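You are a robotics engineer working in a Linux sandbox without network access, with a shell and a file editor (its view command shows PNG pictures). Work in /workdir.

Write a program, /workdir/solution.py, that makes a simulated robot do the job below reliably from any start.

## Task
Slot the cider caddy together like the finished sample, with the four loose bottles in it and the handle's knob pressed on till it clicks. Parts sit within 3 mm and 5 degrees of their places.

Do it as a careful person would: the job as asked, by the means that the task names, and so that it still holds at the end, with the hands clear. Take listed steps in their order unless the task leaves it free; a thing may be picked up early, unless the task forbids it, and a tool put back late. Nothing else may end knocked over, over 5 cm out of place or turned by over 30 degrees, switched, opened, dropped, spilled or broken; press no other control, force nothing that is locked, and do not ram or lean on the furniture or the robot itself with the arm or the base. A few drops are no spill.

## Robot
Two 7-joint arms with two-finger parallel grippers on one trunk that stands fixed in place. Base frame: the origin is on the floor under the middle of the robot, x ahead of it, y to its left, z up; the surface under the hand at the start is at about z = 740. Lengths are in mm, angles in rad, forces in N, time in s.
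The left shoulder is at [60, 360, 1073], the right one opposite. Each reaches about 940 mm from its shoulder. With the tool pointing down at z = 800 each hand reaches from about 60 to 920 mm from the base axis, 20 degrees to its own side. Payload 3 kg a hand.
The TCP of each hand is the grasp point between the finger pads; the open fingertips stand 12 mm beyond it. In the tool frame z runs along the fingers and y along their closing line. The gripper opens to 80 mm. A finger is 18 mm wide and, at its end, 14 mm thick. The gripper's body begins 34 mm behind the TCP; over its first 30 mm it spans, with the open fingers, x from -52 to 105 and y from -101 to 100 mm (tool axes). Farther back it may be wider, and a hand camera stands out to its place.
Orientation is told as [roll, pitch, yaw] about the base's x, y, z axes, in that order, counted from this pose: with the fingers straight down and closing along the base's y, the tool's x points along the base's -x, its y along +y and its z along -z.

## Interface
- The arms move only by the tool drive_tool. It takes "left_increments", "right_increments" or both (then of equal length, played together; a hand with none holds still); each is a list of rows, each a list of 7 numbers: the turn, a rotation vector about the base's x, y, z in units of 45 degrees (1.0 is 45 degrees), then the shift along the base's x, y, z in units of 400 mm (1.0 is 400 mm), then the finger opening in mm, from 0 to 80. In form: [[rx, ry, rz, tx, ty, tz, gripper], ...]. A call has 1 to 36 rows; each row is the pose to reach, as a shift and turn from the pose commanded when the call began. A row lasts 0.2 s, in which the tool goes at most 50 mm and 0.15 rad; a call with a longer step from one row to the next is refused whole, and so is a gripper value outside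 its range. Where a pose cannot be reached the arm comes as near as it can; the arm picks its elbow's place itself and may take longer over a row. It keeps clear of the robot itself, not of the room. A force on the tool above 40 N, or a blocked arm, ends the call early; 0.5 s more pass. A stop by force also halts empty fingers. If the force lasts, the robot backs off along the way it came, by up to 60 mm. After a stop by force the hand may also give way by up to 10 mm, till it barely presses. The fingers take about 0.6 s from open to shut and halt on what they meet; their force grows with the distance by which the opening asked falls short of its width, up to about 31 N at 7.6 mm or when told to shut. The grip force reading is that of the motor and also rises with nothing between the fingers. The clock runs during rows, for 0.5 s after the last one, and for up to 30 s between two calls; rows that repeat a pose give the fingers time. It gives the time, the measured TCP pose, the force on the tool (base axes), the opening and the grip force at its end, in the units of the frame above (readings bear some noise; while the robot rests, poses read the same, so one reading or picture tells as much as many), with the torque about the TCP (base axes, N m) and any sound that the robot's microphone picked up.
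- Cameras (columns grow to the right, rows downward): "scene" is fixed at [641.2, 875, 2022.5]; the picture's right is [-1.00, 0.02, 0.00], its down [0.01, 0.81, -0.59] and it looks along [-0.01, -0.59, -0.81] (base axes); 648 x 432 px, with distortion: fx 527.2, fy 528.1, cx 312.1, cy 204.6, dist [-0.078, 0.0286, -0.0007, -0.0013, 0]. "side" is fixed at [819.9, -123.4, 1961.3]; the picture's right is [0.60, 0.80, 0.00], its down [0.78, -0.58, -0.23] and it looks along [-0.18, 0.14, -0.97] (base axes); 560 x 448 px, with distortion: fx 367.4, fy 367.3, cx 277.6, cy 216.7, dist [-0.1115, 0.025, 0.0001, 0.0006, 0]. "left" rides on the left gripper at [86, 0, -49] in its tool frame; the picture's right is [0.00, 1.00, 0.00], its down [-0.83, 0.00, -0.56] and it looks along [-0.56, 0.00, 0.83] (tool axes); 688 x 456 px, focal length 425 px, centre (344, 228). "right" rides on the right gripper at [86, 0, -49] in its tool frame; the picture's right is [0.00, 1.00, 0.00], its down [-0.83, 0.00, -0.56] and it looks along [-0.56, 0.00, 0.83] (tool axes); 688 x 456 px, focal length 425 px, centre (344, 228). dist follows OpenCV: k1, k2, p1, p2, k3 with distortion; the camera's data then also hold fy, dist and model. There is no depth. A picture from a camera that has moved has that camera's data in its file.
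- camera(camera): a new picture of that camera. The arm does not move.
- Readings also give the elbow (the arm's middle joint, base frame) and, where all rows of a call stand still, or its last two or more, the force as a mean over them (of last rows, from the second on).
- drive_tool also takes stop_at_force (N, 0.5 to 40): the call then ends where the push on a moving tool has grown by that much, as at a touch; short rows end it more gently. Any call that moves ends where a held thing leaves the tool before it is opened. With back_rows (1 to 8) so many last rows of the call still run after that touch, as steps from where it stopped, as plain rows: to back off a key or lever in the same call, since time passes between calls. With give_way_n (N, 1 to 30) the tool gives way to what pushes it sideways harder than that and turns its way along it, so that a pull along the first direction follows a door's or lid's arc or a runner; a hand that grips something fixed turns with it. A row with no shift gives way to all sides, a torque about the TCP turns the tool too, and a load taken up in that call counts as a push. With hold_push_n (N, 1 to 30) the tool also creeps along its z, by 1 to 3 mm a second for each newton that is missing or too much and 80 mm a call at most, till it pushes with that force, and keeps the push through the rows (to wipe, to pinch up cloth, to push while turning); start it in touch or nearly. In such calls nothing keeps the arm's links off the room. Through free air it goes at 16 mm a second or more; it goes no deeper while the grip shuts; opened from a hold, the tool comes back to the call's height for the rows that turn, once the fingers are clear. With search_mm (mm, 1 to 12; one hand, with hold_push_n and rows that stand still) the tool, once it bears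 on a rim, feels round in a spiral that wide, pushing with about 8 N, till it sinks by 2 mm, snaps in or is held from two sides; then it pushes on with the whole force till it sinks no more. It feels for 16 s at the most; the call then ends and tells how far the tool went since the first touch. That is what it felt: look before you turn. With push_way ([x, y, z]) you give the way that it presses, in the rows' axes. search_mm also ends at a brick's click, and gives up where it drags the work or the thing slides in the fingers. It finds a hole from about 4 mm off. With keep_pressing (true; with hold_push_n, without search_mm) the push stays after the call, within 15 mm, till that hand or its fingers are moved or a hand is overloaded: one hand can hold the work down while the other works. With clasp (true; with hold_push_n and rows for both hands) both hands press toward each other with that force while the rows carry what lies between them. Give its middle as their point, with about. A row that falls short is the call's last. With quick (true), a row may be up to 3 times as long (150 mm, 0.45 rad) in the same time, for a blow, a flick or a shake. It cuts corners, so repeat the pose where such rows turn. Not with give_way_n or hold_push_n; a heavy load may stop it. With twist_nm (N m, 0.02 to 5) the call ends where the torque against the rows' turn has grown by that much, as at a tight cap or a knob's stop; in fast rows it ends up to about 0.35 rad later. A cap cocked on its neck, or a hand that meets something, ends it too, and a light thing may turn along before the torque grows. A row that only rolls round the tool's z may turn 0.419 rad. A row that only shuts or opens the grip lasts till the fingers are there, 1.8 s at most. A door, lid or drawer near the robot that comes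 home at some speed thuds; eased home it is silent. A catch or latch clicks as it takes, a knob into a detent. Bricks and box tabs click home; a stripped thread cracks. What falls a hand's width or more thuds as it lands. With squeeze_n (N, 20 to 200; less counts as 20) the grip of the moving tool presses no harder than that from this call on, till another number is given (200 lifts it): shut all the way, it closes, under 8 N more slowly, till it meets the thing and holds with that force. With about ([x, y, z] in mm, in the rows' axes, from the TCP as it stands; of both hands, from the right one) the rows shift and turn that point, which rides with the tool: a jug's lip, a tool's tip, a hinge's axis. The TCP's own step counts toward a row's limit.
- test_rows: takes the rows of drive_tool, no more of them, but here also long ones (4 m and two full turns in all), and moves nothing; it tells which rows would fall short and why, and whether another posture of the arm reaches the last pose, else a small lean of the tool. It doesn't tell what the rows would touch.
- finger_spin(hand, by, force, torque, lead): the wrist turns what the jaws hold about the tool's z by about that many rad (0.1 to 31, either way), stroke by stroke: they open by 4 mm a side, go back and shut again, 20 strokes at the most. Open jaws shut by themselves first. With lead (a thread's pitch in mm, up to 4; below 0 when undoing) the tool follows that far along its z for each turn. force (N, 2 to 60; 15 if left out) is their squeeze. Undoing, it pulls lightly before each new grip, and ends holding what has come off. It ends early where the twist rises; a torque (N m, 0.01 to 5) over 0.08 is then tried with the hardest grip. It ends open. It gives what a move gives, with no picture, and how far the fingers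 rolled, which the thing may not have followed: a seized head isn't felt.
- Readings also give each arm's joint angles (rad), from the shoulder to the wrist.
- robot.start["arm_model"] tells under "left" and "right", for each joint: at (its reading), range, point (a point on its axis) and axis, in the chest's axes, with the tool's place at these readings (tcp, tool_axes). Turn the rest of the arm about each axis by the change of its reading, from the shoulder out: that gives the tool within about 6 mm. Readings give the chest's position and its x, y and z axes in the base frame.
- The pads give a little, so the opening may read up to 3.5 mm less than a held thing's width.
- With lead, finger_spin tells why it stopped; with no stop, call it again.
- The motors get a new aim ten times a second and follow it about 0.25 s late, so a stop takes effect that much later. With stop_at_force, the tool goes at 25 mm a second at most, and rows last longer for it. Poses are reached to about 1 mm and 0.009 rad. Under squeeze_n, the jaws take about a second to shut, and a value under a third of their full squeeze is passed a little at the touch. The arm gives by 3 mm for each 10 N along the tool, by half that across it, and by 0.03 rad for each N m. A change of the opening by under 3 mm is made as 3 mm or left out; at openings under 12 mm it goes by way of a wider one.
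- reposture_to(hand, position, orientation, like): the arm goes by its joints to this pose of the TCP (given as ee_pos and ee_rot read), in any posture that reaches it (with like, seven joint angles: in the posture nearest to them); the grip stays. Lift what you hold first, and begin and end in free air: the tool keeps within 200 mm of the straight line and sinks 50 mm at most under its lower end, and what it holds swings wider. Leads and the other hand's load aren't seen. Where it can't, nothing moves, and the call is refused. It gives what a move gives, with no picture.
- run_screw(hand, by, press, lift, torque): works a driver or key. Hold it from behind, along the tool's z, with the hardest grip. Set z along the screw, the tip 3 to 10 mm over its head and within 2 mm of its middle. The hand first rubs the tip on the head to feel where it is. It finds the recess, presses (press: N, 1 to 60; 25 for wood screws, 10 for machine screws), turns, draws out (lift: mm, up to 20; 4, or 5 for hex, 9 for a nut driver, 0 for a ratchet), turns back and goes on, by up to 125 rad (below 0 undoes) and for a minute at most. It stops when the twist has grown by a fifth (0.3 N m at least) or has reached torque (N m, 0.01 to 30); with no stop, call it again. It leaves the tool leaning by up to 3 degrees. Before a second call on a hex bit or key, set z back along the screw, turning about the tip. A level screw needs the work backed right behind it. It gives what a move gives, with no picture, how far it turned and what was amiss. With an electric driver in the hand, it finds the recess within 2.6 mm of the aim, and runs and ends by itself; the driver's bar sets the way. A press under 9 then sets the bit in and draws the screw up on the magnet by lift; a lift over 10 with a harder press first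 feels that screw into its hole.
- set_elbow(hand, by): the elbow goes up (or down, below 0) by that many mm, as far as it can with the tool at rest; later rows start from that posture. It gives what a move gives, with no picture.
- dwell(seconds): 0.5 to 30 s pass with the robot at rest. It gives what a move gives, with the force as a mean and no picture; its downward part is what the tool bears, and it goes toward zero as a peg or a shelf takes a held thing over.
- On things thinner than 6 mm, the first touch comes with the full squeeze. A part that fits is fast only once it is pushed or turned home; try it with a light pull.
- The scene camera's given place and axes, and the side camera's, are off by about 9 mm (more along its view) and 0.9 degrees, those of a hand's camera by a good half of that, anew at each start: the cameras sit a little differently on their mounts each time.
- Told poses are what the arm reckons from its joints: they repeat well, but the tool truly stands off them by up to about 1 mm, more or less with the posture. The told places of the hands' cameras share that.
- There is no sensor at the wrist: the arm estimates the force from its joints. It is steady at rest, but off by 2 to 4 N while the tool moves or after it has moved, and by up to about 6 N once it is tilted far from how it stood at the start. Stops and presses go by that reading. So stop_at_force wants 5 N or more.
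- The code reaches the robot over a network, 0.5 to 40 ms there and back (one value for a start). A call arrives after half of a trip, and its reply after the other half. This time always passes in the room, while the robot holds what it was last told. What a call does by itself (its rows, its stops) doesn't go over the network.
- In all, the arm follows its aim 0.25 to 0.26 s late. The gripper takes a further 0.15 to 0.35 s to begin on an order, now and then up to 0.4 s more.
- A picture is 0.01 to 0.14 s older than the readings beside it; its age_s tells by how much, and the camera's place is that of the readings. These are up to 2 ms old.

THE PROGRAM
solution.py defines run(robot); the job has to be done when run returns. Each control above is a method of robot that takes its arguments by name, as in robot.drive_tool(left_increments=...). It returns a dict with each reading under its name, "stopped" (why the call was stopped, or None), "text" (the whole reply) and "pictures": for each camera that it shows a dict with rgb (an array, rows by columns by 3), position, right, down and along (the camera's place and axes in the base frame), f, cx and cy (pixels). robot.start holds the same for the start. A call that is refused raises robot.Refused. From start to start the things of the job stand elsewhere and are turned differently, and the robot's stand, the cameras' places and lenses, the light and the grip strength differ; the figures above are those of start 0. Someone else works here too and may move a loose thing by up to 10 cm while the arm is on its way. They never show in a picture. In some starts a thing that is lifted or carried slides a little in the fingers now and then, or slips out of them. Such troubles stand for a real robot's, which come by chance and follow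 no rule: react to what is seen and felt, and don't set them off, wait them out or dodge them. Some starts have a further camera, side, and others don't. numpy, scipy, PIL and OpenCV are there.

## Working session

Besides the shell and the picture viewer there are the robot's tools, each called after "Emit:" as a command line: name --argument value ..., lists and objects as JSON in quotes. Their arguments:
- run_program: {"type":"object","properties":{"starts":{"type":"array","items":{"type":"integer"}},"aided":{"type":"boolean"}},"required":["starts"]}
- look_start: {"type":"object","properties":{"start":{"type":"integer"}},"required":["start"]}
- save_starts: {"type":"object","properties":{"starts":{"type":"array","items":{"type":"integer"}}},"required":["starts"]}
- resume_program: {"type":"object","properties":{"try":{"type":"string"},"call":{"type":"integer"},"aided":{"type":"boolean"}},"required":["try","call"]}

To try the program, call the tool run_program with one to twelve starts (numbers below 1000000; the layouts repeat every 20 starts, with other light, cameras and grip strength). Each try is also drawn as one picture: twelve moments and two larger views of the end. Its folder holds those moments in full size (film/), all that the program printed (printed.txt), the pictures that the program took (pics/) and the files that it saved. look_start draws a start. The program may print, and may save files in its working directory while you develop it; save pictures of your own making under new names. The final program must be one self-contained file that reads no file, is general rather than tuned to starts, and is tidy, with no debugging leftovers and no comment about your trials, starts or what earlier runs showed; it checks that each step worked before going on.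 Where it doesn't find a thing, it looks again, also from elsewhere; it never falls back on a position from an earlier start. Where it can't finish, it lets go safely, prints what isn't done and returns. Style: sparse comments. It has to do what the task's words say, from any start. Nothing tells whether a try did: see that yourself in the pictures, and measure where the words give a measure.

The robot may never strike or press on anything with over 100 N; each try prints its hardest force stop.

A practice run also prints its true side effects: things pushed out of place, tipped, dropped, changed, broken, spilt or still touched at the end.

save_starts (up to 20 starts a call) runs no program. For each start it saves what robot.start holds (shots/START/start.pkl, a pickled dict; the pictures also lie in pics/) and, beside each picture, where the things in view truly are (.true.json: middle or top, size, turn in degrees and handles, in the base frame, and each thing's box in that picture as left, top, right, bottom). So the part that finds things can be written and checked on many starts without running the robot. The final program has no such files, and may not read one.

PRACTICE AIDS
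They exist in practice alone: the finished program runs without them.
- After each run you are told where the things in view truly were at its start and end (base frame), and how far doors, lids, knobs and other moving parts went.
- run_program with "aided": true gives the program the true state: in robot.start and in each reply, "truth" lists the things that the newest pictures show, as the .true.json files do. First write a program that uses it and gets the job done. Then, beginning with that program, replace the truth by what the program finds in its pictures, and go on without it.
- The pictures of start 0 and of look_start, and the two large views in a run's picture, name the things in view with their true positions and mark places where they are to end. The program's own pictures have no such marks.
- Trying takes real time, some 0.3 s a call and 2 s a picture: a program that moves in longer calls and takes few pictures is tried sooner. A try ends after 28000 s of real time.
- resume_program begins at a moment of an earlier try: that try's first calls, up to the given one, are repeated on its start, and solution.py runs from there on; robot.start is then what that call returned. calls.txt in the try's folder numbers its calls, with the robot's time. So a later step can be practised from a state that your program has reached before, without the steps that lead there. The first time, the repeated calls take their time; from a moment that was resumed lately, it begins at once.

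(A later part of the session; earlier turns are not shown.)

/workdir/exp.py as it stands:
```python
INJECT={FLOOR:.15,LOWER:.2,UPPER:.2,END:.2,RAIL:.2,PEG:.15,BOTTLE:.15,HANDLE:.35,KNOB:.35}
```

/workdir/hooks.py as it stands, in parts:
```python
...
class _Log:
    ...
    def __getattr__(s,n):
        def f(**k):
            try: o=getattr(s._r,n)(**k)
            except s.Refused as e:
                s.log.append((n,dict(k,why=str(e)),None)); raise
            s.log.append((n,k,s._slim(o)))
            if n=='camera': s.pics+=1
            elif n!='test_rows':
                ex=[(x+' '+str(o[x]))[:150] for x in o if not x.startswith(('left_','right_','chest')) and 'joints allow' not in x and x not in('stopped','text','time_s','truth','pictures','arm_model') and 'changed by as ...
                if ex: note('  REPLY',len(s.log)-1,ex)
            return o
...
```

```bash
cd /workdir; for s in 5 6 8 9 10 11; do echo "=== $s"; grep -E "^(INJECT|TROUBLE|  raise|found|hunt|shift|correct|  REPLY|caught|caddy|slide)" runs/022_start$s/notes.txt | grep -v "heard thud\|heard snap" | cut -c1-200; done
```

```text
=== 5
shift bottle [ 492. -560.  740.] [0. 0. 1.] right 1.0318802573251675
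  raise no clear way for the left arm ['fill', 'pick', 'take_hold', 'park', 'park', 'travel']
  REPLY 143 ['right hand out of reach, approached as far as the arm can row 1']
  raise no clear way for the right arm ['fill', 'pick', 'take_hold', 'park', 'park', 'travel']
TROUBLE no clear way for the right arm
  REPLY 145 ['right hand out of reach, approached as far as the arm can row 14 (row 14: the arm would meet the other arm; short by 7.0 mm and 0.0 rad)']
  raise no clear way for the left arm ['fill', 'pick', 'take_hold', 'park', 'park', 'travel']
  raise the left camera cannot get a view of the lower divider ['work_on', 'serve', 'fill', 'watch_seat', 'send_watcher', 'approach']
INJECT end [ 633.7  -377.47  905.21] low 64 call 271
  raise the end slipped out of the fingers ['serve', 'fill', 'travel', '_mv', '__init__', '__init__']
TROUBLE the end slipped out of the fingers
hunt 1 end [ 633.7  -377.47  905.21] pics [72, 73, 74, 75] call 287
found end 0.95 [ 627.73 -367.23  868.37] [-0.  0.  1.]
shift peg [456. -56. 740.] [0. 0. 1.] right 2.576772942206375
  raise the left camera cannot get a view of the peg ['work_on', 'serve', 'fill', 'watch_seat', 'send_watcher', 'approach']
INJECT bottle [537.96 -93.53 989.65] low 184 call 572
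  raise the bottle slipped out of the fingers ['serve', 'fill', 'travel', '_mv', '__init__', '__init__']
TROUBLE the bottle slipped out of the fingers
hunt 2 bottle [537.96 -93.53 989.65] pics [158, 159, 160, 161] call 592
found bottle 0.81 [552.83 -85.38 833.95] [ 0.02 -0.    1.  ]
INJECT handle [508.72 163.5  897.53] low 144 call 666
  raise the handle slipped out of the fingers ['serve', 'fill', 'travel', '_mv', '__init__', '__init__']
TROUBLE the handle slipped out of the fingers
hunt 3 handle [508.72 163.5  897.53] pics [182, 183, 184, 185] call 686
found handle 0.92 [543.39 157.74 751.24] [ 1.   -0.   -0.03]
INJECT knob [ 623.89 -268.58  880.08] low 123 call 752
  raise the knob slipped out of the fingers ['serve', 'fill', 'travel', '_mv', '__init__', '__init__']
TROUBLE the knob slipped out of the fingers
hunt 4 knob [ 623.89 -268.58  880.08] pics [202, 203, 204, 205] call 770
found knob 0.9 [ 541.3  -244.39  750.5 ] [ 0.  0. -1.]
  raise the left arm was stopped: out of reach ['pick', 'take_hold', 'close_on', 'settle', '_mv', 'move']
TROUBLE the left arm was stopped: out of reach
shift knob [ 432. -188.  740.] [0. 0. 1.] left+ 9.51961040249507
  raise the left arm was stopped: out of reach ['take_hold', 'park', 'park', 'travel', '_mv', 'move']
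TROUBLE the left arm was stopped: out of reach
shift knob [ 432. -188.  740.] [0. 0. 1.] left+ 9.51961040249507
=== 6
shift peg [ 600. -416.  740.] [0. 0. 1.] right 1.1667287162163316
  raise the left camera cannot get a view of the peg ['shift', '<genexpr>', 'carry', 'set_down', 'send_watcher', 'approach']
INJECT end [ 600.48 -188.31  962.72] low 121 call 253
  raise the end slipped out of the fingers ['serve', 'fill', 'travel', '_mv', '__init__', '__init__']
TROUBLE the end slipped out of the fingers
hunt 1 end [ 600.48 -188.31  962.72] pics [72, 73, 74, 75] call 271
found end 0.96 [535.06 -65.62 771.18] [ 0.19  0.96 -0.21]
=== 8
  REPLY 99 ['stopped in row 8 (left hand) the held thing left the tool; the commanded pose is now the measured one']
  raise the floor slipped out of the fingers ['_mv', 'move', 'drive', 'call', '__init__', '__init__']
TROUBLE the floor slipped out of the fingers
hunt 1 floor [698.33  58.8  795.59] pics [26, 27, 28, 29] call 119
found floor 0.89 [697.79  62.51 754.  ] [ 0. -0.  1.]
shift peg [540. -20. 740.] [0. 0. 1.] right 0.7042948609218109
  REPLY 323 ['left hand out of reach, approached as far as the arm can row 1']
  raise the right camera cannot get a view of the peg ['work_on', 'serve', 'fill', 'watch_seat', 'send_watcher', 'approach']
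shift bottle [ 660. -524.  740.] [0. 0. 1.] right 1.0653834403494937
  raise the left camera cannot get a view of the bottle ['shift', '<genexpr>', 'carry', 'set_down', 'send_watcher', 'approach']
shift bottle [ 540. -524.  740.] [0. 0. 1.] right 1.2592580811192933
INJECT bottle [ 570.29 -491.74  835.72] low 30 call 382
  raise the bottle slipped out of the fingers ['carry', 'set_down', 'travel', '_mv', '__init__', '__init__']
TROUBLE the bottle slipped out of the fingers
hunt 2 bottle [ 570.29 -491.74  835.72] pics [102, 103, 104, 105] call 399
found bottle 0.77 [ 556.88 -505.9   806.  ] [ 0. -0.  1.]
  REPLY 612 ['right hand out of reach, approached as far as the arm can row 1']
  raise no clear way for the right arm ['advance', '<genexpr>', 'work_on', 'serve', 'fill', 'travel']
TROUBLE no clear way for the right arm
  raise no clear way for the right arm ['advance', '<genexpr>', 'work_on', 'serve', 'fill', 'travel']
TROUBLE no clear way for the right arm
shift bottle [540.   4. 740.] [0. 0. 1.] right 3.5326821213931403
INJECT knob [670.76 -61.03 913.32] low 159 call 793
  raise the knob slipped out of the fingers ['serve', 'fill', 'travel', '_mv', '__init__', '__init__']
TROUBLE the knob slipped out of the fingers
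hunt 3 knob [670.76 -61.03 913.32] pics [216, 217, 218, 219] call 813
found knob 0.46 [921.35   2.21 771.34] [ 0.83 -0.   -0.55]
hunt 4 knob [921.35   2.21 771.34] pics [216, 217, 218, 219, 220, 221] call 819
found knob 0.44 [920.41   0.2  771.35] [ 0.91  0.   -0.42]
hunt 5 knob [920.41   0.2  771.35] pics [216, 217, 218, 219, 220, 221, 222, 223, 224, 225, 226, 227, 228, 229, 230, 231, 232, 233, 234, 235, 236, 237, 238, 239, 240, 241] call 885
found knob 0.54 [922.69  -1.78 769.17] [ 0.63  0.   -0.78]
=== 9
shift peg [684. 484. 740.] [0. 0. 1.] left 1.4249524565539777
caught 1
shift peg [432. -56. 740.] [0. 0. 1.] left 1.6492173145689155
shift peg [ 540. -452.  740.] [0. 0. 1.] right 1.7107611799711564
shift peg [ 540. -452.  740.] [0. 0. 1.] right 2.0251435486712555
  raise the peg is not where it was ['<genexpr>', 'work_on', 'serve', 'fill', 'leave', '__init__']
TROUBLE the peg is not where it was
hunt 1 peg [640.21  26.86 769.58] pics [124, 125, 126, 127] call 475
found peg 0.89 [639.19  27.18 769.79] [ 0.01 -0.01  1.  ]
=== 10
shift peg [648. 328. 740.] [0. 0. 1.] left 0.7827338125710216
INJECT end [609.25  90.66 886.87] low 45 call 221
  raise the end slipped out of the fingers ['serve', 'fill', 'travel', '_mv', '__init__', '__init__']
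TROUBLE the end slipped out of the fingers
hunt 1 end [609.25  90.66 886.87] pics [58, 59, 60, 61] call 240
found end 0.96 [577.11  93.23 841.15] [-0.  0.  1.]
  REPLY 257 ['stops so far 1, the hardest at 40 N', 'stopped in row 1 (left hand) the force on the tool passed its limit at 40 N (the readings are from after the stop); the commanded pose is now the m
  REPLY 258 ['stops so far 1, the hardest at 40 N']
  REPLY 260 ['stops so far 1, the hardest at 40 N']
  REPLY 262 ['stops so far 1, the hardest at 40 N']
  REPLY 265 ['stops so far 1, the hardest at 40 N']
  REPLY 266 ['stops so far 1, the hardest at 40 N']
  REPLY 267 ['stops so far 1, the hardest at 40 N']
  REPLY 268 ['stops so far 1, the hardest at 40 N']
  REPLY 271 ['stops so far 1, the hardest at 40 N']
  REPLY 272 ['stops so far 1, the hardest at 40 N']
  REPLY 273 ['stops so far 1, the hardest at 40 N']
  REPLY 274 ['stops so far 1, the hardest at 40 N']
  REPLY 275 ['stops so far 1, the hardest at 40 N']
  REPLY 276 ['stops so far 1, the hardest at 40 N']
  REPLY 279 ['stops so far 1, the hardest at 40 N']
  REPLY 280 ['stops so far 1, the hardest at 40 N']
  REPLY 284 ['stops so far 1, the hardest at 40 N']
  REPLY 286 ['stops so far 1, the hardest at 40 N']
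  REPLY 288 ['stops so far 1, the hardest at 40 N']
  REPLY 290 ['stops so far 1, the hardest at 40 N']
  REPLY 291 ['stops so far 1, the hardest at 40 N']
  REPLY 292 ['stops so far 1, the hardest at 40 N']
  REPLY 293 ['stops so far 1, the hardest at 40 N']
  REPLY 294 ['stops so far 1, the hardest at 40 N']
  REPLY 296 ['stops so far 1, the hardest at 40 N']
  REPLY 298 ['stops so far 1, the hardest at 40 N']
  REPLY 301 ['stops so far 1, the hardest at 40 N']
  REPLY 302 ['stops so far 1, the hardest at 40 N']
  REPLY 303 ['stops so far 1, the hardest at 40 N']
  REPLY 304 ['stops so far 1, the hardest at 40 N']
  REPLY 307 ['stops so far 1, the hardest at 40 N']
  REPLY 308 ['stops so far 1, the hardest at 40 N']
  REPLY 309 ['stops so far 1, the hardest at 40 N']
  REPLY 310 ['stops so far 1, the hardest at 40 N']
  REPLY 311 ['stops so far 1, the hardest at 40 N']
  REPLY 312 ['stops so far 1, the hardest at 40 N']
  REPLY 315 ['stops so far 1, the hardest at 40 N']
  REPLY 316 ['stops so far 1, the hardest at 40 N']
shift bottle [564. 496. 740.] [0. 0. 1.] left 0.9854086261376364
  REPLY 320 ['stops so far 1, the hardest at 40 N']
  REPLY 322 ['stops so far 1, the hardest at 40 N']
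  REPLY 324 ['stops so far 1, the hardest at 40 N']
  REPLY 326 ['stops so far 1, the hardest at 40 N']
  REPLY 327 ['stops so far 1, the hardest at 40 N']
  REPLY 328 ['stops so far 1, the hardest at 40 N']
  REPLY 329 ['stops so far 1, the hardest at 40 N']
  REPLY 331 ['stops so far 1, the hardest at 40 N']
  REPLY 333 ['stops so far 1, the hardest at 40 N']
  REPLY 336 ['stops so far 1, the hardest at 40 N']
  REPLY 337 ['stops so far 1, the hardest at 40 N']
  REPLY 338 ['stops so far 1, the hardest at 40 N']
  REPLY 339 ['stops so far 1, the hardest at 40 N']
  REPLY 340 ['stops so far 1, the hardest at 40 N']
  REPLY 341 ['stops so far 1, the hardest at 40 N']
  REPLY 345 ['stops so far 1, the hardest at 40 N']
  REPLY 347 ['stops so far 1, the hardest at 40 N']
  REPLY 348 ['stops so far 1, the hardest at 40 N']
  REPLY 350 ['stops so far 1, the hardest at 40 N']
  REPLY 352 ['stops so far 1, the hardest at 40 N']
  REPLY 353 ['stops so far 1, the hardest at 40 N']
  REPLY 354 ['stops so far 1, the hardest at 40 N']
  REPLY 355 ['stops so far 1, the hardest at 40 N']
  REPLY 356 ['stops so far 1, the hardest at 40 N']
  REPLY 357 ['stops so far 1, the hardest at 40 N']
  REPLY 359 ['stops so far 1, the hardest at 40 N']
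  REPLY 361 ['stops so far 1, the hardest at 40 N']
  REPLY 362 ['stops so far 1, the hardest at 40 N']
  REPLY 365 ['stops so far 1, the hardest at 40 N']
  REPLY 366 ['stops so far 1, the hardest at 40 N']
  REPLY 369 ['stops so far 1, the hardest at 40 N']
  REPLY 370 ['stops so far 1, the hardest at 40 N']
  REPLY 373 ['stops so far 1, the hardest at 40 N']
  REPLY 374 ['stops so far 1, the hardest at 40 N']
shift peg [ 468. -164.  740.] [0. 0. 1.] right 4.873881779287523
  REPLY 378 ['stops so far 1, the hardest at 40 N']
  REPLY 380 ['stops so far 1, the hardest at 40 N']
  REPLY 382 ['stops so far 1, the hardest at 40 N']
  REPLY 384 ['stops so far 1, the hardest at 40 N']
  REPLY 385 ['stops so far 1, the hardest at 40 N']
  REPLY 386 ['stops so far 1, the hardest at 40 N']
  REPLY 387 ['stops so far 1, the hardest at 40 N']
  REPLY 388 ['stops so far 1, the hardest at 40 N']
  REPLY 389 ['stops so far 1, the hardest at 40 N']
  REPLY 391 ['stops so far 1, the hardest at 40 N']
  REPLY 392 ['stops so far 1, the hardest at 40 N']
  REPLY 394 ['stops so far 1, the hardest at 40 N']
  REPLY 397 ['stops so far 1, the hardest at 40 N']
  REPLY 398 ['stops so far 1, the hardest at 40 N']
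  REPLY 399 ['stops so far 1, the hardest at 40 N']
  REPLY 400 ['stops so far 1, the hardest at 40 N']
  REPLY 401 ['stops so far 1, the hardest at 40 N']
  REPLY 402 ['stops so far 1, the hardest at 40 N']
  REPLY 406 ['stops so far 1, the hardest at 40 N']
  REPLY 408 ['stops so far 1, the hardest at 40 N']
  REPLY 409 ['stops so far 1, the hardest at 40 N']
  REPLY 411 ['stops so far 1, the hardest at 40 N']
  REPLY 413 ['stops so far 1, the hardest at 40 N']
  REPLY 414 ['stops so far 1, the hardest at 40 N']
  REPLY 415 ['stops so far 1, the hardest at 40 N']
  REPLY 416 ['stops so far 1, the hardest at 40 N']
  REPLY 417 ['stops so far 1, the hardest at 40 N']
  REPLY 418 ['stops so far 1, the hardest at 40 N']
  REPLY 420 ['stops so far 1, the hardest at 40 N']
  REPLY 421 ['stops so far 1, the hardest at 40 N']
  raise the left camera cannot get a view of the peg ['work_on', 'serve', 'fill', 'watch_seat', 'send_watcher', 'approach']
  REPLY 424 ['stops so far 1, the hardest at 40 N']
  REPLY 427 ['stops so far 1, the hardest at 40 N']
  REPLY 428 ['stops so far 1, the hardest at 40 N']
  REPLY 429 ['stops so far 1, the hardest at 40 N']
  REPLY 430 ['stops so far 1, the hardest at 40 N']
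  REPLY 433 ['stops so far 1, the hardest at 40 N']
  REPLY 434 ['stops so far 1, the hardest at 40 N']
  REPLY 435 ['stops so far 1, the hardest at 40 N']
  REPLY 436 ['stops so far 1, the hardest at 40 N']
caught 1
  REPLY 439 ['stops so far 1, the hardest at 40 N']
  REPLY 442 ['stops so far 1, the hardest at 40 N']
  REPLY 443 ['stops so far 1, the hardest at 40 N']
  REPLY 444 ['stops so far 1, the hardest at 40 N']
  REPLY 445 ['stops so far 1, the hardest at 40 N']
caught 1
  REPLY 448 ['stops so far 1, the hardest at 40 N']
  REPLY 451 ['stops so far 1, the hardest at 40 N']
  REPLY 452 ['stops so far 1, the hardest at 40 N']
  REPLY 453 ['stops so far 1, the hardest at 40 N']
  REPLY 454 ['stops so far 1, the hardest at 40 N']
caught 1
  REPLY 457 ['stops so far 1, the hardest at 40 N']
  REPLY 460 ['stops so far 1, the hardest at 40 N']
  REPLY 461 ['stops so far 1, the hardest at 40 N']
  REPLY 462 ['stops so far 1, the hardest at 40 N']
  REPLY 463 ['stops so far 1, the hardest at 40 N']
caught 1
  REPLY 466 ['stops so far 1, the hardest at 40 N']
  REPLY 469 ['stops so far 1, the hardest at 40 N']
  REPLY 470 ['stops so far 1, the hardest at 40 N']
  REPLY 471 ['stops so far 1, the hardest at 40 N']
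  REPLY 472 ['stops so far 1, the hardest at 40 N']
caught 1
  REPLY 475 ['stops so far 1, the hardest at 40 N']
  REPLY 478 ['stops so far 1, the hardest at 40 N']
  REPLY 479 ['stops so far 1, the hardest at 40 N']
  REPLY 480 ['stops so far 1, the hardest at 40 N']
  REPLY 481 ['stops so far 1, the hardest at 40 N']
caught 1
  REPLY 484 ['stops so far 1, the hardest at 40 N']
  REPLY 487 ['stops so far 1, the hardest at 40 N']
  REPLY 488 ['stops so far 1, the hardest at 40 N']
  REPLY 489 ['stops so far 1, the hardest at 40 N']
  raise the floor is not where it was ['fill', 'insert', 'line_up', 'look', 'watch', '__init__']
TROUBLE the floor is not where it was
  REPLY 492 ['stops so far 1, the hardest at 40 N']
  REPLY 494 ['stops so far 1, the hardest at 40 N']
  REPLY 495 ['stops so far 1, the hardest at 40 N']
  raise the left camera cannot get a view of the peg ['recover', 'free_hands', 'put_away', 'set_down', 'send_watcher', 'approach']
  REPLY 498 ['stops so far 1, the hardest at 40 N']
  REPLY 499 ['stops so far 1, the hardest at 40 N']
  REPLY 500 ['stops so far 1, the hardest at 40 N']
  REPLY 501 ['stops so far 1, the hardest at 40 N']
  REPLY 502 ['stops so far 1, the hardest at 40 N']
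  REPLY 503 ['stops so far 1, the hardest at 40 N']
< truncated lines 257-308 >
...PLY 590 ['stops so far 1, the hardest at 40 N']
  REPLY 592 ['stops so far 1, the hardest at 40 N']
  REPLY 595 ['stops so far 1, the hardest at 40 N']
  REPLY 596 ['stops so far 1, the hardest at 40 N']
  REPLY 597 ['stops so far 1, the hardest at 40 N']
  REPLY 598 ['stops so far 1, the hardest at 40 N']
  REPLY 601 ['stops so far 1, the hardest at 40 N']
  REPLY 602 ['stops so far 1, the hardest at 40 N']
  REPLY 603 ['stops so far 1, the hardest at 40 N']
  REPLY 604 ['stops so far 1, the hardest at 40 N']
  REPLY 607 ['stops so far 1, the hardest at 40 N']
  REPLY 608 ['stops so far 1, the hardest at 40 N']
  REPLY 612 ['stops so far 1, the hardest at 40 N']
  REPLY 613 ['stops so far 1, the hardest at 40 N']
  REPLY 615 ['stops so far 1, the hardest at 40 N']
  REPLY 617 ['stops so far 1, the hardest at 40 N']
  REPLY 619 ['stops so far 1, the hardest at 40 N']
  REPLY 620 ['stops so far 1, the hardest at 40 N']
  REPLY 621 ['stops so far 1, the hardest at 40 N']
  REPLY 622 ['stops so far 1, the hardest at 40 N']
  REPLY 623 ['stops so far 1, the hardest at 40 N']
  REPLY 624 ['stops so far 1, the hardest at 40 N']
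  REPLY 626 ['stops so far 1, the hardest at 40 N']
INJECT rail [710.16  40.   935.63] low 170 call 626
  raise the rail slipped out of the fingers ['serve', 'fill', 'travel', '_mv', '__init__', '__init__']
TROUBLE the rail slipped out of the fingers
  REPLY 628 ['stops so far 1, the hardest at 40 N']
  REPLY 629 ['stops so far 1, the hardest at 40 N']
  REPLY 631 ['stops so far 1, the hardest at 40 N']
  REPLY 632 ['stops so far 1, the hardest at 40 N']
  REPLY 634 ['stops so far 1, the hardest at 40 N']
  REPLY 637 ['stops so far 1, the hardest at 40 N']
  REPLY 640 ['stops so far 1, the hardest at 40 N']
  REPLY 641 ['stops so far 1, the hardest at 40 N']
  REPLY 643 ['stops so far 1, the hardest at 40 N']
  REPLY 646 ['stops so far 1, the hardest at 40 N']
hunt 3 rail [710.16  40.   935.63] pics [178, 179, 180, 181] call 647
  REPLY 649 ['stops so far 1, the hardest at 40 N']
  REPLY 650 ['stops so far 1, the hardest at 40 N']
  REPLY 652 ['stops so far 1, the hardest at 40 N']
  REPLY 655 ['stops so far 1, the hardest at 40 N']
found rail 0.96 [698.59   4.92 765.  ] [ 0. -0.  1.]
  REPLY 658 ['stops so far 1, the hardest at 40 N']
  REPLY 659 ['stops so far 1, the hardest at 40 N']
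  REPLY 661 ['stops so far 1, the hardest at 40 N']
  REPLY 663 ['stops so far 1, the hardest at 40 N']
  REPLY 664 ['stops so far 1, the hardest at 40 N']
  REPLY 665 ['stops so far 1, the hardest at 40 N']
  REPLY 666 ['stops so far 1, the hardest at 40 N']
  REPLY 667 ['stops so far 1, the hardest at 40 N']
  REPLY 668 ['stops so far 1, the hardest at 40 N']
  REPLY 670 ['stops so far 1, the hardest at 40 N']
  REPLY 672 ['stops so far 1, the hardest at 40 N']
  REPLY 675 ['stops so far 1, the hardest at 40 N']
  REPLY 676 ['stops so far 1, the hardest at 40 N']
  REPLY 677 ['stops so far 1, the hardest at 40 N']
  REPLY 678 ['stops so far 1, the hardest at 40 N']
  REPLY 679 ['stops so far 1, the hardest at 40 N']
  REPLY 680 ['stops so far 1, the hardest at 40 N']
  REPLY 682 ['stops so far 1, the hardest at 40 N']
  REPLY 684 ['stops so far 1, the hardest at 40 N']
  REPLY 686 ['stops so far 1, the hardest at 40 N']
  REPLY 689 ['stops so far 1, the hardest at 40 N']
  REPLY 690 ['stops so far 1, the hardest at 40 N']
  REPLY 691 ['stops so far 1, the hardest at 40 N']
  REPLY 692 ['stops so far 1, the hardest at 40 N']
  REPLY 695 ['stops so far 1, the hardest at 40 N']
  REPLY 696 ['stops so far 1, the hardest at 40 N']
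  REPLY 699 ['stops so far 1, the hardest at 40 N']
  REPLY 700 ['stops so far 1, the hardest at 40 N']
  REPLY 704 ['stops so far 1, the hardest at 40 N']
  REPLY 706 ['stops so far 1, the hardest at 40 N']
  REPLY 708 ['stops so far 1, the hardest at 40 N']
  REPLY 710 ['stops so far 1, the hardest at 40 N']
  REPLY 711 ['stops so far 1, the hardest at 40 N']
  REPLY 712 ['stops so far 1, the hardest at 40 N']
  REPLY 713 ['stops so far 1, the hardest at 40 N']
  REPLY 715 ['stops so far 1, the hardest at 40 N']
  REPLY 716 ['stops so far 1, the hardest at 40 N']
  REPLY 718 ['stops so far 1, the hardest at 40 N']
  REPLY 721 ['stops so far 1, the hardest at 40 N']
  REPLY 722 ['stops so far 1, the hardest at 40 N']
  REPLY 725 ['stops so far 1, the hardest at 40 N']
  REPLY 726 ['stops so far 1, the hardest at 40 N']
  REPLY 727 ['stops so far 1, the hardest at 40 N']
  REPLY 728 ['stops so far 1, the hardest at 40 N']
  REPLY 731 ['stops so far 1, the hardest at 40 N']
  REPLY 732 ['stops so far 1, the hardest at 40 N']
  REPLY 736 ['stops so far 1, the hardest at 40 N']
  REPLY 738 ['stops so far 1, the hardest at 40 N']
  REPLY 740 ['stops so far 1, the hardest at 40 N']
  REPLY 742 ['stops so far 1, the hardest at 40 N']
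  REPLY 743 ['stops so far 1, the hardest at 40 N']
  REPLY 744 ['stops so far 1, the hardest at 40 N']
  REPLY 745 ['stops so far 1, the hardest at 40 N']
  REPLY 746 ['stops so far 1, the hardest at 40 N']
  REPLY 748 ['stops so far 1, the hardest at 40 N']
  REPLY 749 ['stops so far 1, the hardest at 40 N']
  REPLY 751 ['stops so far 1, the hardest at 40 N']
  REPLY 754 ['stops so far 1, the hardest at 40 N']
  REPLY 755 ['stops so far 1, the hardest at 40 N']
  REPLY 756 ['stops so far 1, the hardest at 40 N']
  REPLY 757 ['stops so far 1, the hardest at 40 N']
  REPLY 760 ['stops so far 1, the hardest at 40 N']
  REPLY 761 ['stops so far 1, the hardest at 40 N']
  REPLY 764 ['stops so far 1, the hardest at 40 N']
  REPLY 765 ['stops so far 1, the hardest at 40 N']
  REPLY 769 ['stops so far 1, the hardest at 40 N']
  REPLY 770 ['stops so far 1, the hardest at 40 N']
  REPLY 772 ['stops so far 1, the hardest at 40 N']
  REPLY 774 ['stops so far 1, the hardest at 40 N']
  REPLY 776 ['stops so far 1, the hardest at 40 N']
  REPLY 777 ['stops so far 1, the hardest at 40 N']
  REPLY 778 ['stops so far 1, the hardest at 40 N']
  REPLY 779 ['stops so far 1, the hardest at 40 N']
  REPLY 780 ['stops so far 1, the hardest at 40 N']
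  REPLY 781 ['stops so far 1, the hardest at 40 N']
  REPLY 783 ['stops so far 1, the hardest at 40 N']
  REPLY 784 ['stops so far 1, the hardest at 40 N']
  REPLY 786 ['stops so far 1, the hardest at 40 N']
  REPLY 789 ['stops so far 1, the hardest at 40 N']
  REPLY 790 ['stops so far 1, the hardest at 40 N']
  REPLY 791 ['stops so far 1, the hardest at 40 N']
  REPLY 792 ['stops so far 1, the hardest at 40 N']
  REPLY 795 ['stops so far 1, the hardest at 40 N']
  REPLY 796 ['stops so far 1, the hardest at 40 N']
  REPLY 797 ['stops so far 1, the hardest at 40 N']
  REPLY 800 ['stops so far 1, the hardest at 40 N']
  REPLY 801 ['stops so far 1, the hardest at 40 N']
  REPLY 805 ['stops so far 1, the hardest at 40 N']
  REPLY 807 ['stops so far 1, the hardest at 40 N']
  REPLY 809 ['stops so far 1, the hardest at 40 N']
  REPLY 811 ['stops so far 1, the hardest at 40 N']
  REPLY 812 ['stops so far 1, the hardest at 40 N']
  REPLY 813 ['stops so far 1, the hardest at 40 N']
  REPLY 814 ['stops so far 1, the hardest at 40 N']
  REPLY 816 ['stops so far 1, the hardest at 40 N']
  REPLY 818 ['stops so far 1, the hardest at 40 N']
  REPLY 821 ['stops so far 1, the hardest at 40 N']
  REPLY 822 ['stops so far 1, the hardest at 40 N']
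  REPLY 823 ['stops so far 1, the hardest at 40 N']
  REPLY 824 ['stops so far 1, the hardest at 40 N']
  REPLY 827 ['stops so far 1, the hardest at 40 N']
  REPLY 828 ['stops so far 1, the hardest at 40 N']
  REPLY 831 ['stops so far 1, the hardest at 40 N']
  REPLY 832 ['stops so far 1, the hardest at 40 N']
  REPLY 836 ['stops so far 1, the hardest at 40 N']
  REPLY 838 ['stops so far 1, the hardest at 40 N']
  REPLY 841 ['stops so far 1, the hardest at 40 N']
  REPLY 844 ['stops so far 1, the hardest at 40 N']
  REPLY 846 ['stops so far 1, the hardest at 40 N']
  REPLY 849 ['stops so far 1, the hardest at 40 N']
  REPLY 852 ['stops so far 1, the hardest at 40 N']
  REPLY 854 ['stops so far 1, the hardest at 40 N']
  REPLY 856 ['stops so far 1, the hardest at 40 N']
  REPLY 857 ['stops so far 1, the hardest at 40 N']
  REPLY 858 ['stops so far 1, the hardest at 40 N']
  REPLY 859 ['stops so far 1, the hardest at 40 N']
  REPLY 860 ['stops so far 1, the hardest at 40 N']
  REPLY 861 ['stops so far 1, the hardest at 40 N']
  REPLY 863 ['stops so far 1, the hardest at 40 N']
  REPLY 865 ['stops so far 1, the hardest at 40 N']
  REPLY 868 ['stops so far 1, the hardest at 40 N']
  REPLY 869 ['stops so far 1, the hardest at 40 N']
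  REPLY 872 ['stops so far 1, the hardest at 40 N']
  REPLY 874 ['stops so far 1, the hardest at 40 N']
  REPLY 875 ['stops so far 1, the hardest at 40 N']
  REPLY 878 ['stops so far 1, the hardest at 40 N']
  REPLY 879 ['stops so far 1, the hardest at 40 N']
  REPLY 880 ['stops so far 1, the hardest at 40 N']
  REPLY 881 ['stops so far 1, the hardest at 40 N']
  REPLY 882 ['stops so far 1, the hardest at 40 N']
  REPLY 883 ['stops so far 1, the hardest at 40 N']
  REPLY 886 ['stops so far 1, the hardest at 40 N']
  REPLY 887 ['stops so far 1, the hardest at 40 N']
  REPLY 889 ['stops so far 1, the hardest at 40 N']
  REPLY 890 ['stops so far 1, the hardest at 40 N']
  REPLY 891 ['stops so far 1, the hardest at 40 N']
  REPLY 895 ['stops so far 1, the hardest at 40 N']
  REPLY 897 ['stops so far 1, the hardest at 40 N']
  REPLY 898 ['stops so far 1, the hardest at 40 N']
  REPLY 900 ['stops so far 1, the hardest at 40 N']
  REPLY 902 ['stops so far 1, the hardest at 40 N']
  REPLY 903 ['stops so far 1, the hardest at 40 N']
  REPLY 904 ['stops so far 1, the hardest at 40 N']
  REPLY 905 ['stops so far 1, the hardest at 40 N']
  REPLY 907 ['stops so far 1, the hardest at 40 N']
  REPLY 908 ['stops so far 1, the hardest at 40 N']
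  REPLY 910 ['stops so far 1, the hardest at 40 N']
  REPLY 913 ['stops so far 1, the hardest at 40 N']
  REPLY 914 ['stops so far 1, the hardest at 40 N']
  REPLY 915 ['stops so far 1, the hardest at 40 N']
  REPLY 916 ['stops so far 1, the hardest at 40 N']
  REPLY 919 ['stops so far 1, the hardest at 40 N']
  REPLY 921 ['stops so far 1, the hardest at 40 N']
  REPLY 922 ['stops so far 1, the hardest at 40 N']
  REPLY 925 ['stops so far 1, the hardest at 40 N']
  REPLY 926 ['stops so far 1, the hardest at 40 N']
  REPLY 929 ['stops so far 1, the hardest at 40 N']
  REPLY 930 ['stops so far 1, the hardest at 40 N']
  REPLY 931 ['stops so far 1, the hardest at 40 N']
  REPLY 932 ['stops so far 1, the hardest at 40 N']
  REPLY 933 ['stops so far 1, the hardest at 40 N']
  REPLY 934 ['stops so far 1, the hardest at 40 N']
  REPLY 935 ['stops so far 1, the hardest at 40 N']
  REPLY 936 ['stops so far 1, the hardest at 40 N']
  REPLY 937 ['stops so far 1, the hardest at 40 N']
  REPLY 938 ['stops so far 1, the hardest at 40 N']
  REPLY 939 ['stops so far 1, the hardest at 40 N']
  REPLY 940 ['stops so far 1, the hardest at 40 N']
  REPLY 941 ['stops so far 1, the hardest at 40 N']
  REPLY 942 ['stops so far 1, the hardest at 40 N']
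  REPLY 943 ['stops so far 1, the hardest at 40 N']
  REPLY 945 ['stops so far 1, the hardest at 40 N']
  REPLY 946 ['stops so far 1, the hardest at 40 N']
  REPLY 947 ['stops so far 1, the hardest at 40 N']
  REPLY 949 ['stops so far 1, the hardest at 40 N']
  REPLY 950 ['stops so far 1, the hardest at 40 N']
  REPLY 953 ['stops so far 1, the hardest at 40 N']
  REPLY 954 ['stops so far 1, the hardest at 40 N']
  REPLY 955 ['stops so far 1, the hardest at 40 N']
  REPLY 956 ['stops so far 1, the hardest at 40 N']
  REPLY 957 ['stops so far 1, the hardest at 40 N']
  REPLY 958 ['stops so far 1, the hardest at 40 N']
  REPLY 960 ['stops so far 1, the hardest at 40 N']
  REPLY 961 ['stops so far 1, the hardest at 40 N']
  REPLY 962 ['stops so far 1, the hardest at 40 N']
  REPLY 966 ['stops so far 1, the hardest at 40 N']
  REPLY 968 ['stops so far 1, the hardest at 40 N']
  REPLY 971 ['stops so far 1, the hardest at 40 N']
  REPLY 974 ['stops so far 1, the hardest at 40 N']
  REPLY 975 ['stops so far 1, the hardest at 40 N']
  REPLY 977 ['stops so far 1, the hardest at 40 N']
  REPLY 980 ['stops so far 1, the hardest at 40 N']
  REPLY 983 ['stops so far 1, the hardest at 40 N']
  REPLY 984 ['stops so far 1, the hardest at 40 N']
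=== 11
shift peg [ 528. -452.  740.] [0. 0. 1.] right 1.7442760052363613
  REPLY 102 ['stopped in row 6 (right hand) the held thing left the tool; the commanded pose is now the measured one']
  raise the peg slipped out of the fingers ['_mv', 'move', 'drive', 'call', '__init__', '__init__']
TROUBLE the peg slipped out of the fingers
hunt 1 peg [713.28 -11.69 799.43] pics [26, 27, 28, 29] call 122
found peg 0.95 [712.21 -10.62 766.  ] [ 0. -0.  1.]
shift peg [ 528. -452.  740.] [0. 0. 1.] right 1.6131945366398792
  REPLY 142 ['stopped in row 7 (right hand) the held thing left the tool; the commanded pose is now the measured one']
  raise the peg slipped out of the fingers ['_mv', 'move', 'drive', 'call', '__init__', '__init__']
TROUBLE the peg slipped out of the fingers
hunt 2 peg [712.2   -9.65 802.69] pics [34, 35, 36, 37] call 163
found peg 0.88 [756.33 -57.47 750.  ] [ 0.  1. -0.]
  REPLY 187 ['stopped in row 5 (left hand) the held thing left the tool; the commanded pose is now the measured one']
  raise the floor slipped out of the fingers ['_mv', 'move', 'drive', 'call', '__init__', '__init__']
TROUBLE the floor slipped out of the fingers
hunt 3 floor [592.3   80.85 781.38] pics [42, 43, 44, 45] call 206
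found floor 0.88 [597.33  80.1  754.  ] [0. 0. 1.]
INJECT lower divider [676.88 291.89 822.39] low 52 call 253
  raise the lower divider slipped out of the fingers ['serve', 'fill', 'travel', '_mv', '__init__', '__init__']
TROUBLE the lower divider slipped out of the fingers
hunt 4 lower divider [676.88 291.89 822.39] pics [56, 57, 58, 59] call 270
found lower divider 0.9 [655.49 232.61 744.  ] [ 0.  1. -0.]
shift peg [492. 448. 740.] [0. 0. 1.] left 10.920292581559746
  raise the right camera cannot get a view of the peg ['<genexpr>', 'regrasp', 'carry', 'set_down', 'send_watcher', 'approach']
  raise the right camera cannot get a view of the peg ['work_on', 'serve', 'fill', 'watch_seat', 'send_watcher', 'approach']
shift peg [34.77 -9.32  0.  ] drag 0
hunt 5 peg [790.9  -66.23 750.  ] pics [122, 123, 124, 125] call 510
found peg 0.85 [785.93 -65.88 750.  ] [ 0.  1. -0.]
shift peg [444.  52. 740.] [0. 0. 1.] right 7.292745887975137
  raise the right camera cannot get a view of the peg ['work_on', 'serve', 'fill', 'watch_seat', 'send_watcher', 'approach']
INJECT rail [674.5   67.66 918.69] low 153 call 630
  raise the rail slipped out of the fingers ['serve', 'fill', 'travel', '_mv', '__init__', '__init__']
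TROUBLE the rail slipped out of the fingers
hunt 6 rail [674.5   67.66 918.69] pics [156, 157, 158, 159] call 650
found rail 0.95 [675.67  65.82 839.72] [-0.  0.  1.]
```

```bash
cd /workdir && sed -i "s/x not in('stopped','text','time_s','truth','pictures','arm_model')/x not in('stopped','text','time_s','truth','pictures','arm_model','stops so far')/" hooks.py && cat > ev.sh <<'EOF'
# ev.sh run starts... : events
r=$1; shift
for s in "$@"; do echo "=== $s"; grep -E "^(INJECT|TROUBLE|  raise|found|shift|correct|  REPLY|caught|caddy|slide)" runs/${r}_start$s/notes.txt | grep -v "heard thud'\]\|heard snap'\]\|N'\]$\|cannot get a view\|raise the .* slipped" | cut -c1-170 | head -${N:-40}; done
EOF
cat tc.py; grep -v "stops so far 1, the hardest at 40 N'\]" runs/022_start10/notes.txt | awk '/^INJECT end/,/^shift bottle/' | cut -c1-260 | head -40; python3 tc.py 22 10 246 262
```

```text
# tc.py run start from to [name]: calls
from dev import *
log=pickle.load(open('/workdir/runs/%03d_start%s/log.pkl'%(int(sys.argv[1]),sys.argv[2]),'rb'))
for k in range(int(sys.argv[3]),int(sys.argv[4])+1):
    n,kw,o=log[k]
    if n=='camera': continue
    if n=='test_rows': print(k,n,(o or {}).get('text','')[:150]);continue
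    for h in('left','right'):
        if h+'_increments' in kw or kw.get('hand')==h:
            T=readings(o,h);print(k,n[:5],h[0],len(kw.get(h+'_increments',[])),'t%.1f'%o['time_s'],T[:3,3].round(1),T[:3,2],'w',o[h+'_width'],'g',o[h+'_gripper_force'],'F',o[h+'_force'],(o['stopped'] or '')[:50],[(t['centre'],t['tilt']) for t in o.get('truth',[]) if len(sys.argv)>5 and sys.argv[5] in t['name']])
INJECT end [609.25  90.66 886.87] low 45 call 221
  raise the end slipped out of the fingers ['serve', 'fill', 'travel', '_mv', '__init__', '__init__']
TROUBLE the end slipped out of the fingers
hunt 1 end [609.25  90.66 886.87] pics [58, 59, 60, 61] call 240
  guess 0.0 0.13 19.0 [606.09  90.46 885.31] [-0.05 -0.02  1.  ]
  guess -0.25 0.02 -3.5 [599.93  27.93 841.15] [0. 0. 1.]
  guess -0.34 0.02 -0.0 [ 579.13 -117.64  841.15] [-0. -0.  1.]
  guess 0.69 0.96 -0.0 [577.05  93.14 841.15] [-0.  0.  1.]
  guess 0.59 0.42 -0.5 [577.27 100.74 840.88] [0.  0.1 1. ]
  guess 0.58 0.96 -0.0 [577.05  93.15 841.15] [-0.  0.  1.]
  guess 0.53 0.96 -0.0 [577.06  93.14 841.15] [ 0. -0.  1.]
  guess 0.52 0.3 -2.1 [563.63  92.8  858.05] [-0.25 -0.03  0.97]
  guess 0.52 0.39 -0.7 [578.   101.03 841.31] [0.01 0.09 1.  ]
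  guess 0.5 0.24 1.1 [575.71  99.16 854.8 ] [-0.17 -0.11  0.98]
  guess 0.5 0.25 7.7 [561.98  99.66 868.52] [-0.27 -0.09  0.96]
found end 0.96 [577.11  93.23 841.15] [-0.  0.  1.]
watch 0.87 floor 0.88/1061 [-0.2 -0.1  0.2  0.   0.   0. ] floor 0.88/1061 [-0.2 -0.1  0.2  0.   0.   0. ] lower divider 0.87/463 [-0.  -0.   0.4 -0.3  0.2 -0.1] upper divider 0.86/559 [ 0.2  0.7  0.1  0.4  0.  -0.2]
review floor 0.88/1061 lower divider 0.87/463 upper divider 0.86/559 rack 0.83/1451 rail 0.88/765 rest 0.85/646 handle 0.73/731 end 0.89/1798
--- step 7 call 249 pic 64 cpu 58
fill end left 0.4 [  0.   0. 198.] [ 0.  0. -1.]
spot end [ 1. 90.] [ 1.49  0.41 -0.33 -0.   -0.01  0.  ]
spot end [ 1. 94.] [ 0.88 -0.37 -0.39 -0.   -0.01 -0.  ]
  REPLY 257 ['stops so far 1, the hardest at 40 N', 'stopped in row 1 (left hand) the force on the tool passed its limit at 40 N (the readings are from after the stop); the commanded pose is now the meas']
grip end 11.9 [ 0.44  0.57  0.56  0.   -0.   -0.  ]
watch 0.90 floor 0.95/262 [ 0.7  0.3 -0.2  0.   0.  -0. ]
load end 0.0 0.98/392 [-1.97  0.5  -1.05  0.11  0.56  0.05] [0.98]
watch 0.90 floor 0.93/240 [ 0.1  0.1 -0.2  0.  -0.  -0. ]
load end 0.0 0.98/361 [-1.93  0.48 -1.1   0.1   0.54 -0.01] [0.98]
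watch 0.87 floor 0.82/232 [-0.6 -0.1 -0.1 -0.   0.   0. ]
load end 0.0 0.93/290 [-1.74  1.05 -1.07  0.28  0.47 -0.01] [0.93 0.86 0.87 0.87]
pushed False [-1.   0.3 -0.3] [ 2.  -0.3 -1.1] -0.15989285654250307
watch 0.90 floor 0.83/253 [-0.2 -0.3 -0.4  0.   0.1 -0. ] end 0.94/346 [-0.2 -0.1 -0.7  0.1  0.1  0. ]
placed end [0.48 0.12] [ 0.12 -0.27 -0.27 -0.01  0.11  0.06]
--- step 8 call 282 pic 74 cpu 60
fill end right 0.7 [  0.   0. 198.] [ 0.  0. -1.]
spot end [  0.96 109.  ] [-0.31 -1.2  -0.13 -0.   -0.   -0.01]
spot end [ 0.99 92.  ] [ 0.58  1.75 -0.15  0.01 -0.    0.01]
grip end 11.9 [-0.07  0.07 -0.42  0.    0.    0.  ]
watch 0.87 floor 0.87/232 [-0.6  0.1 -0.3  0.1 -0.   0. ]
load end 0.0 0.99/394 [ 0.03 -0.07  0.63 -0.01  0.04 -0.1 ] [0.99]
247 test_rows every row is in reach
248 drive l 20 t411.8 [605.1 250.9 993.3] [-0.07 -0.4  -0.91] w 79.6 g 0.0 F [-2.5, -0.9, 1.6]  []
250 test_rows every row is in reach
251 drive l 18 t417.3 [ 577.3   93.3 1013.5] [-0.  0. -1.] w 34.0 g 0.1 F [-1.5, -0.5, -0.7]  []
253 drive l 6 t419.0 [576.6  93.8 977.8] [ 0.01  0.   -1.  ] w 34.0 g 0.1 F [1.9, -0.3, 2.1]  []
255 drive l 5 t420.6 [576.8  93.6 961.6] [ 0.01 -0.01 -1.  ] w 34.0 g 0.1 F [1.3, 0.9, 1.5]  []
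256 drive l 7 t422.5 [576.7  94.4 936.6] [ 0.01 -0.01 -1.  ] w 34.0 g 0.0 F [1.9, 0.5, 0.3]  []
257 drive l 2 t423.5 [576.7  94.4 936.7] [ 0.01 -0.01 -1.  ] w 11.9 g 37.0 F [0.9, 0.0, 1.9] stopped in row 1 (left hand): the force on the too []
258 drive l 8 t425.6 [576.7  94.6 976.9] [ 0.01 -0.01 -1.  ] w 11.9 g 36.8 F [-0.5, -0.6, -0.9]  []
259 test_rows every row is in reach
260 drive l 4 t427.1 [609.6  87.6 978.8] [ 0. -0. -1.] w 11.9 g 37.2 F [-0.9, -2.4, -2.1]  []
261 test_rows every row is in reach
262 drive r 17 t431.4 [ 565.8 -166.4 1057.3] [ 0.07  0.4  -0.91] w 79.9 g 0.0 F [2.2, -1.9, -1.4]  []
```

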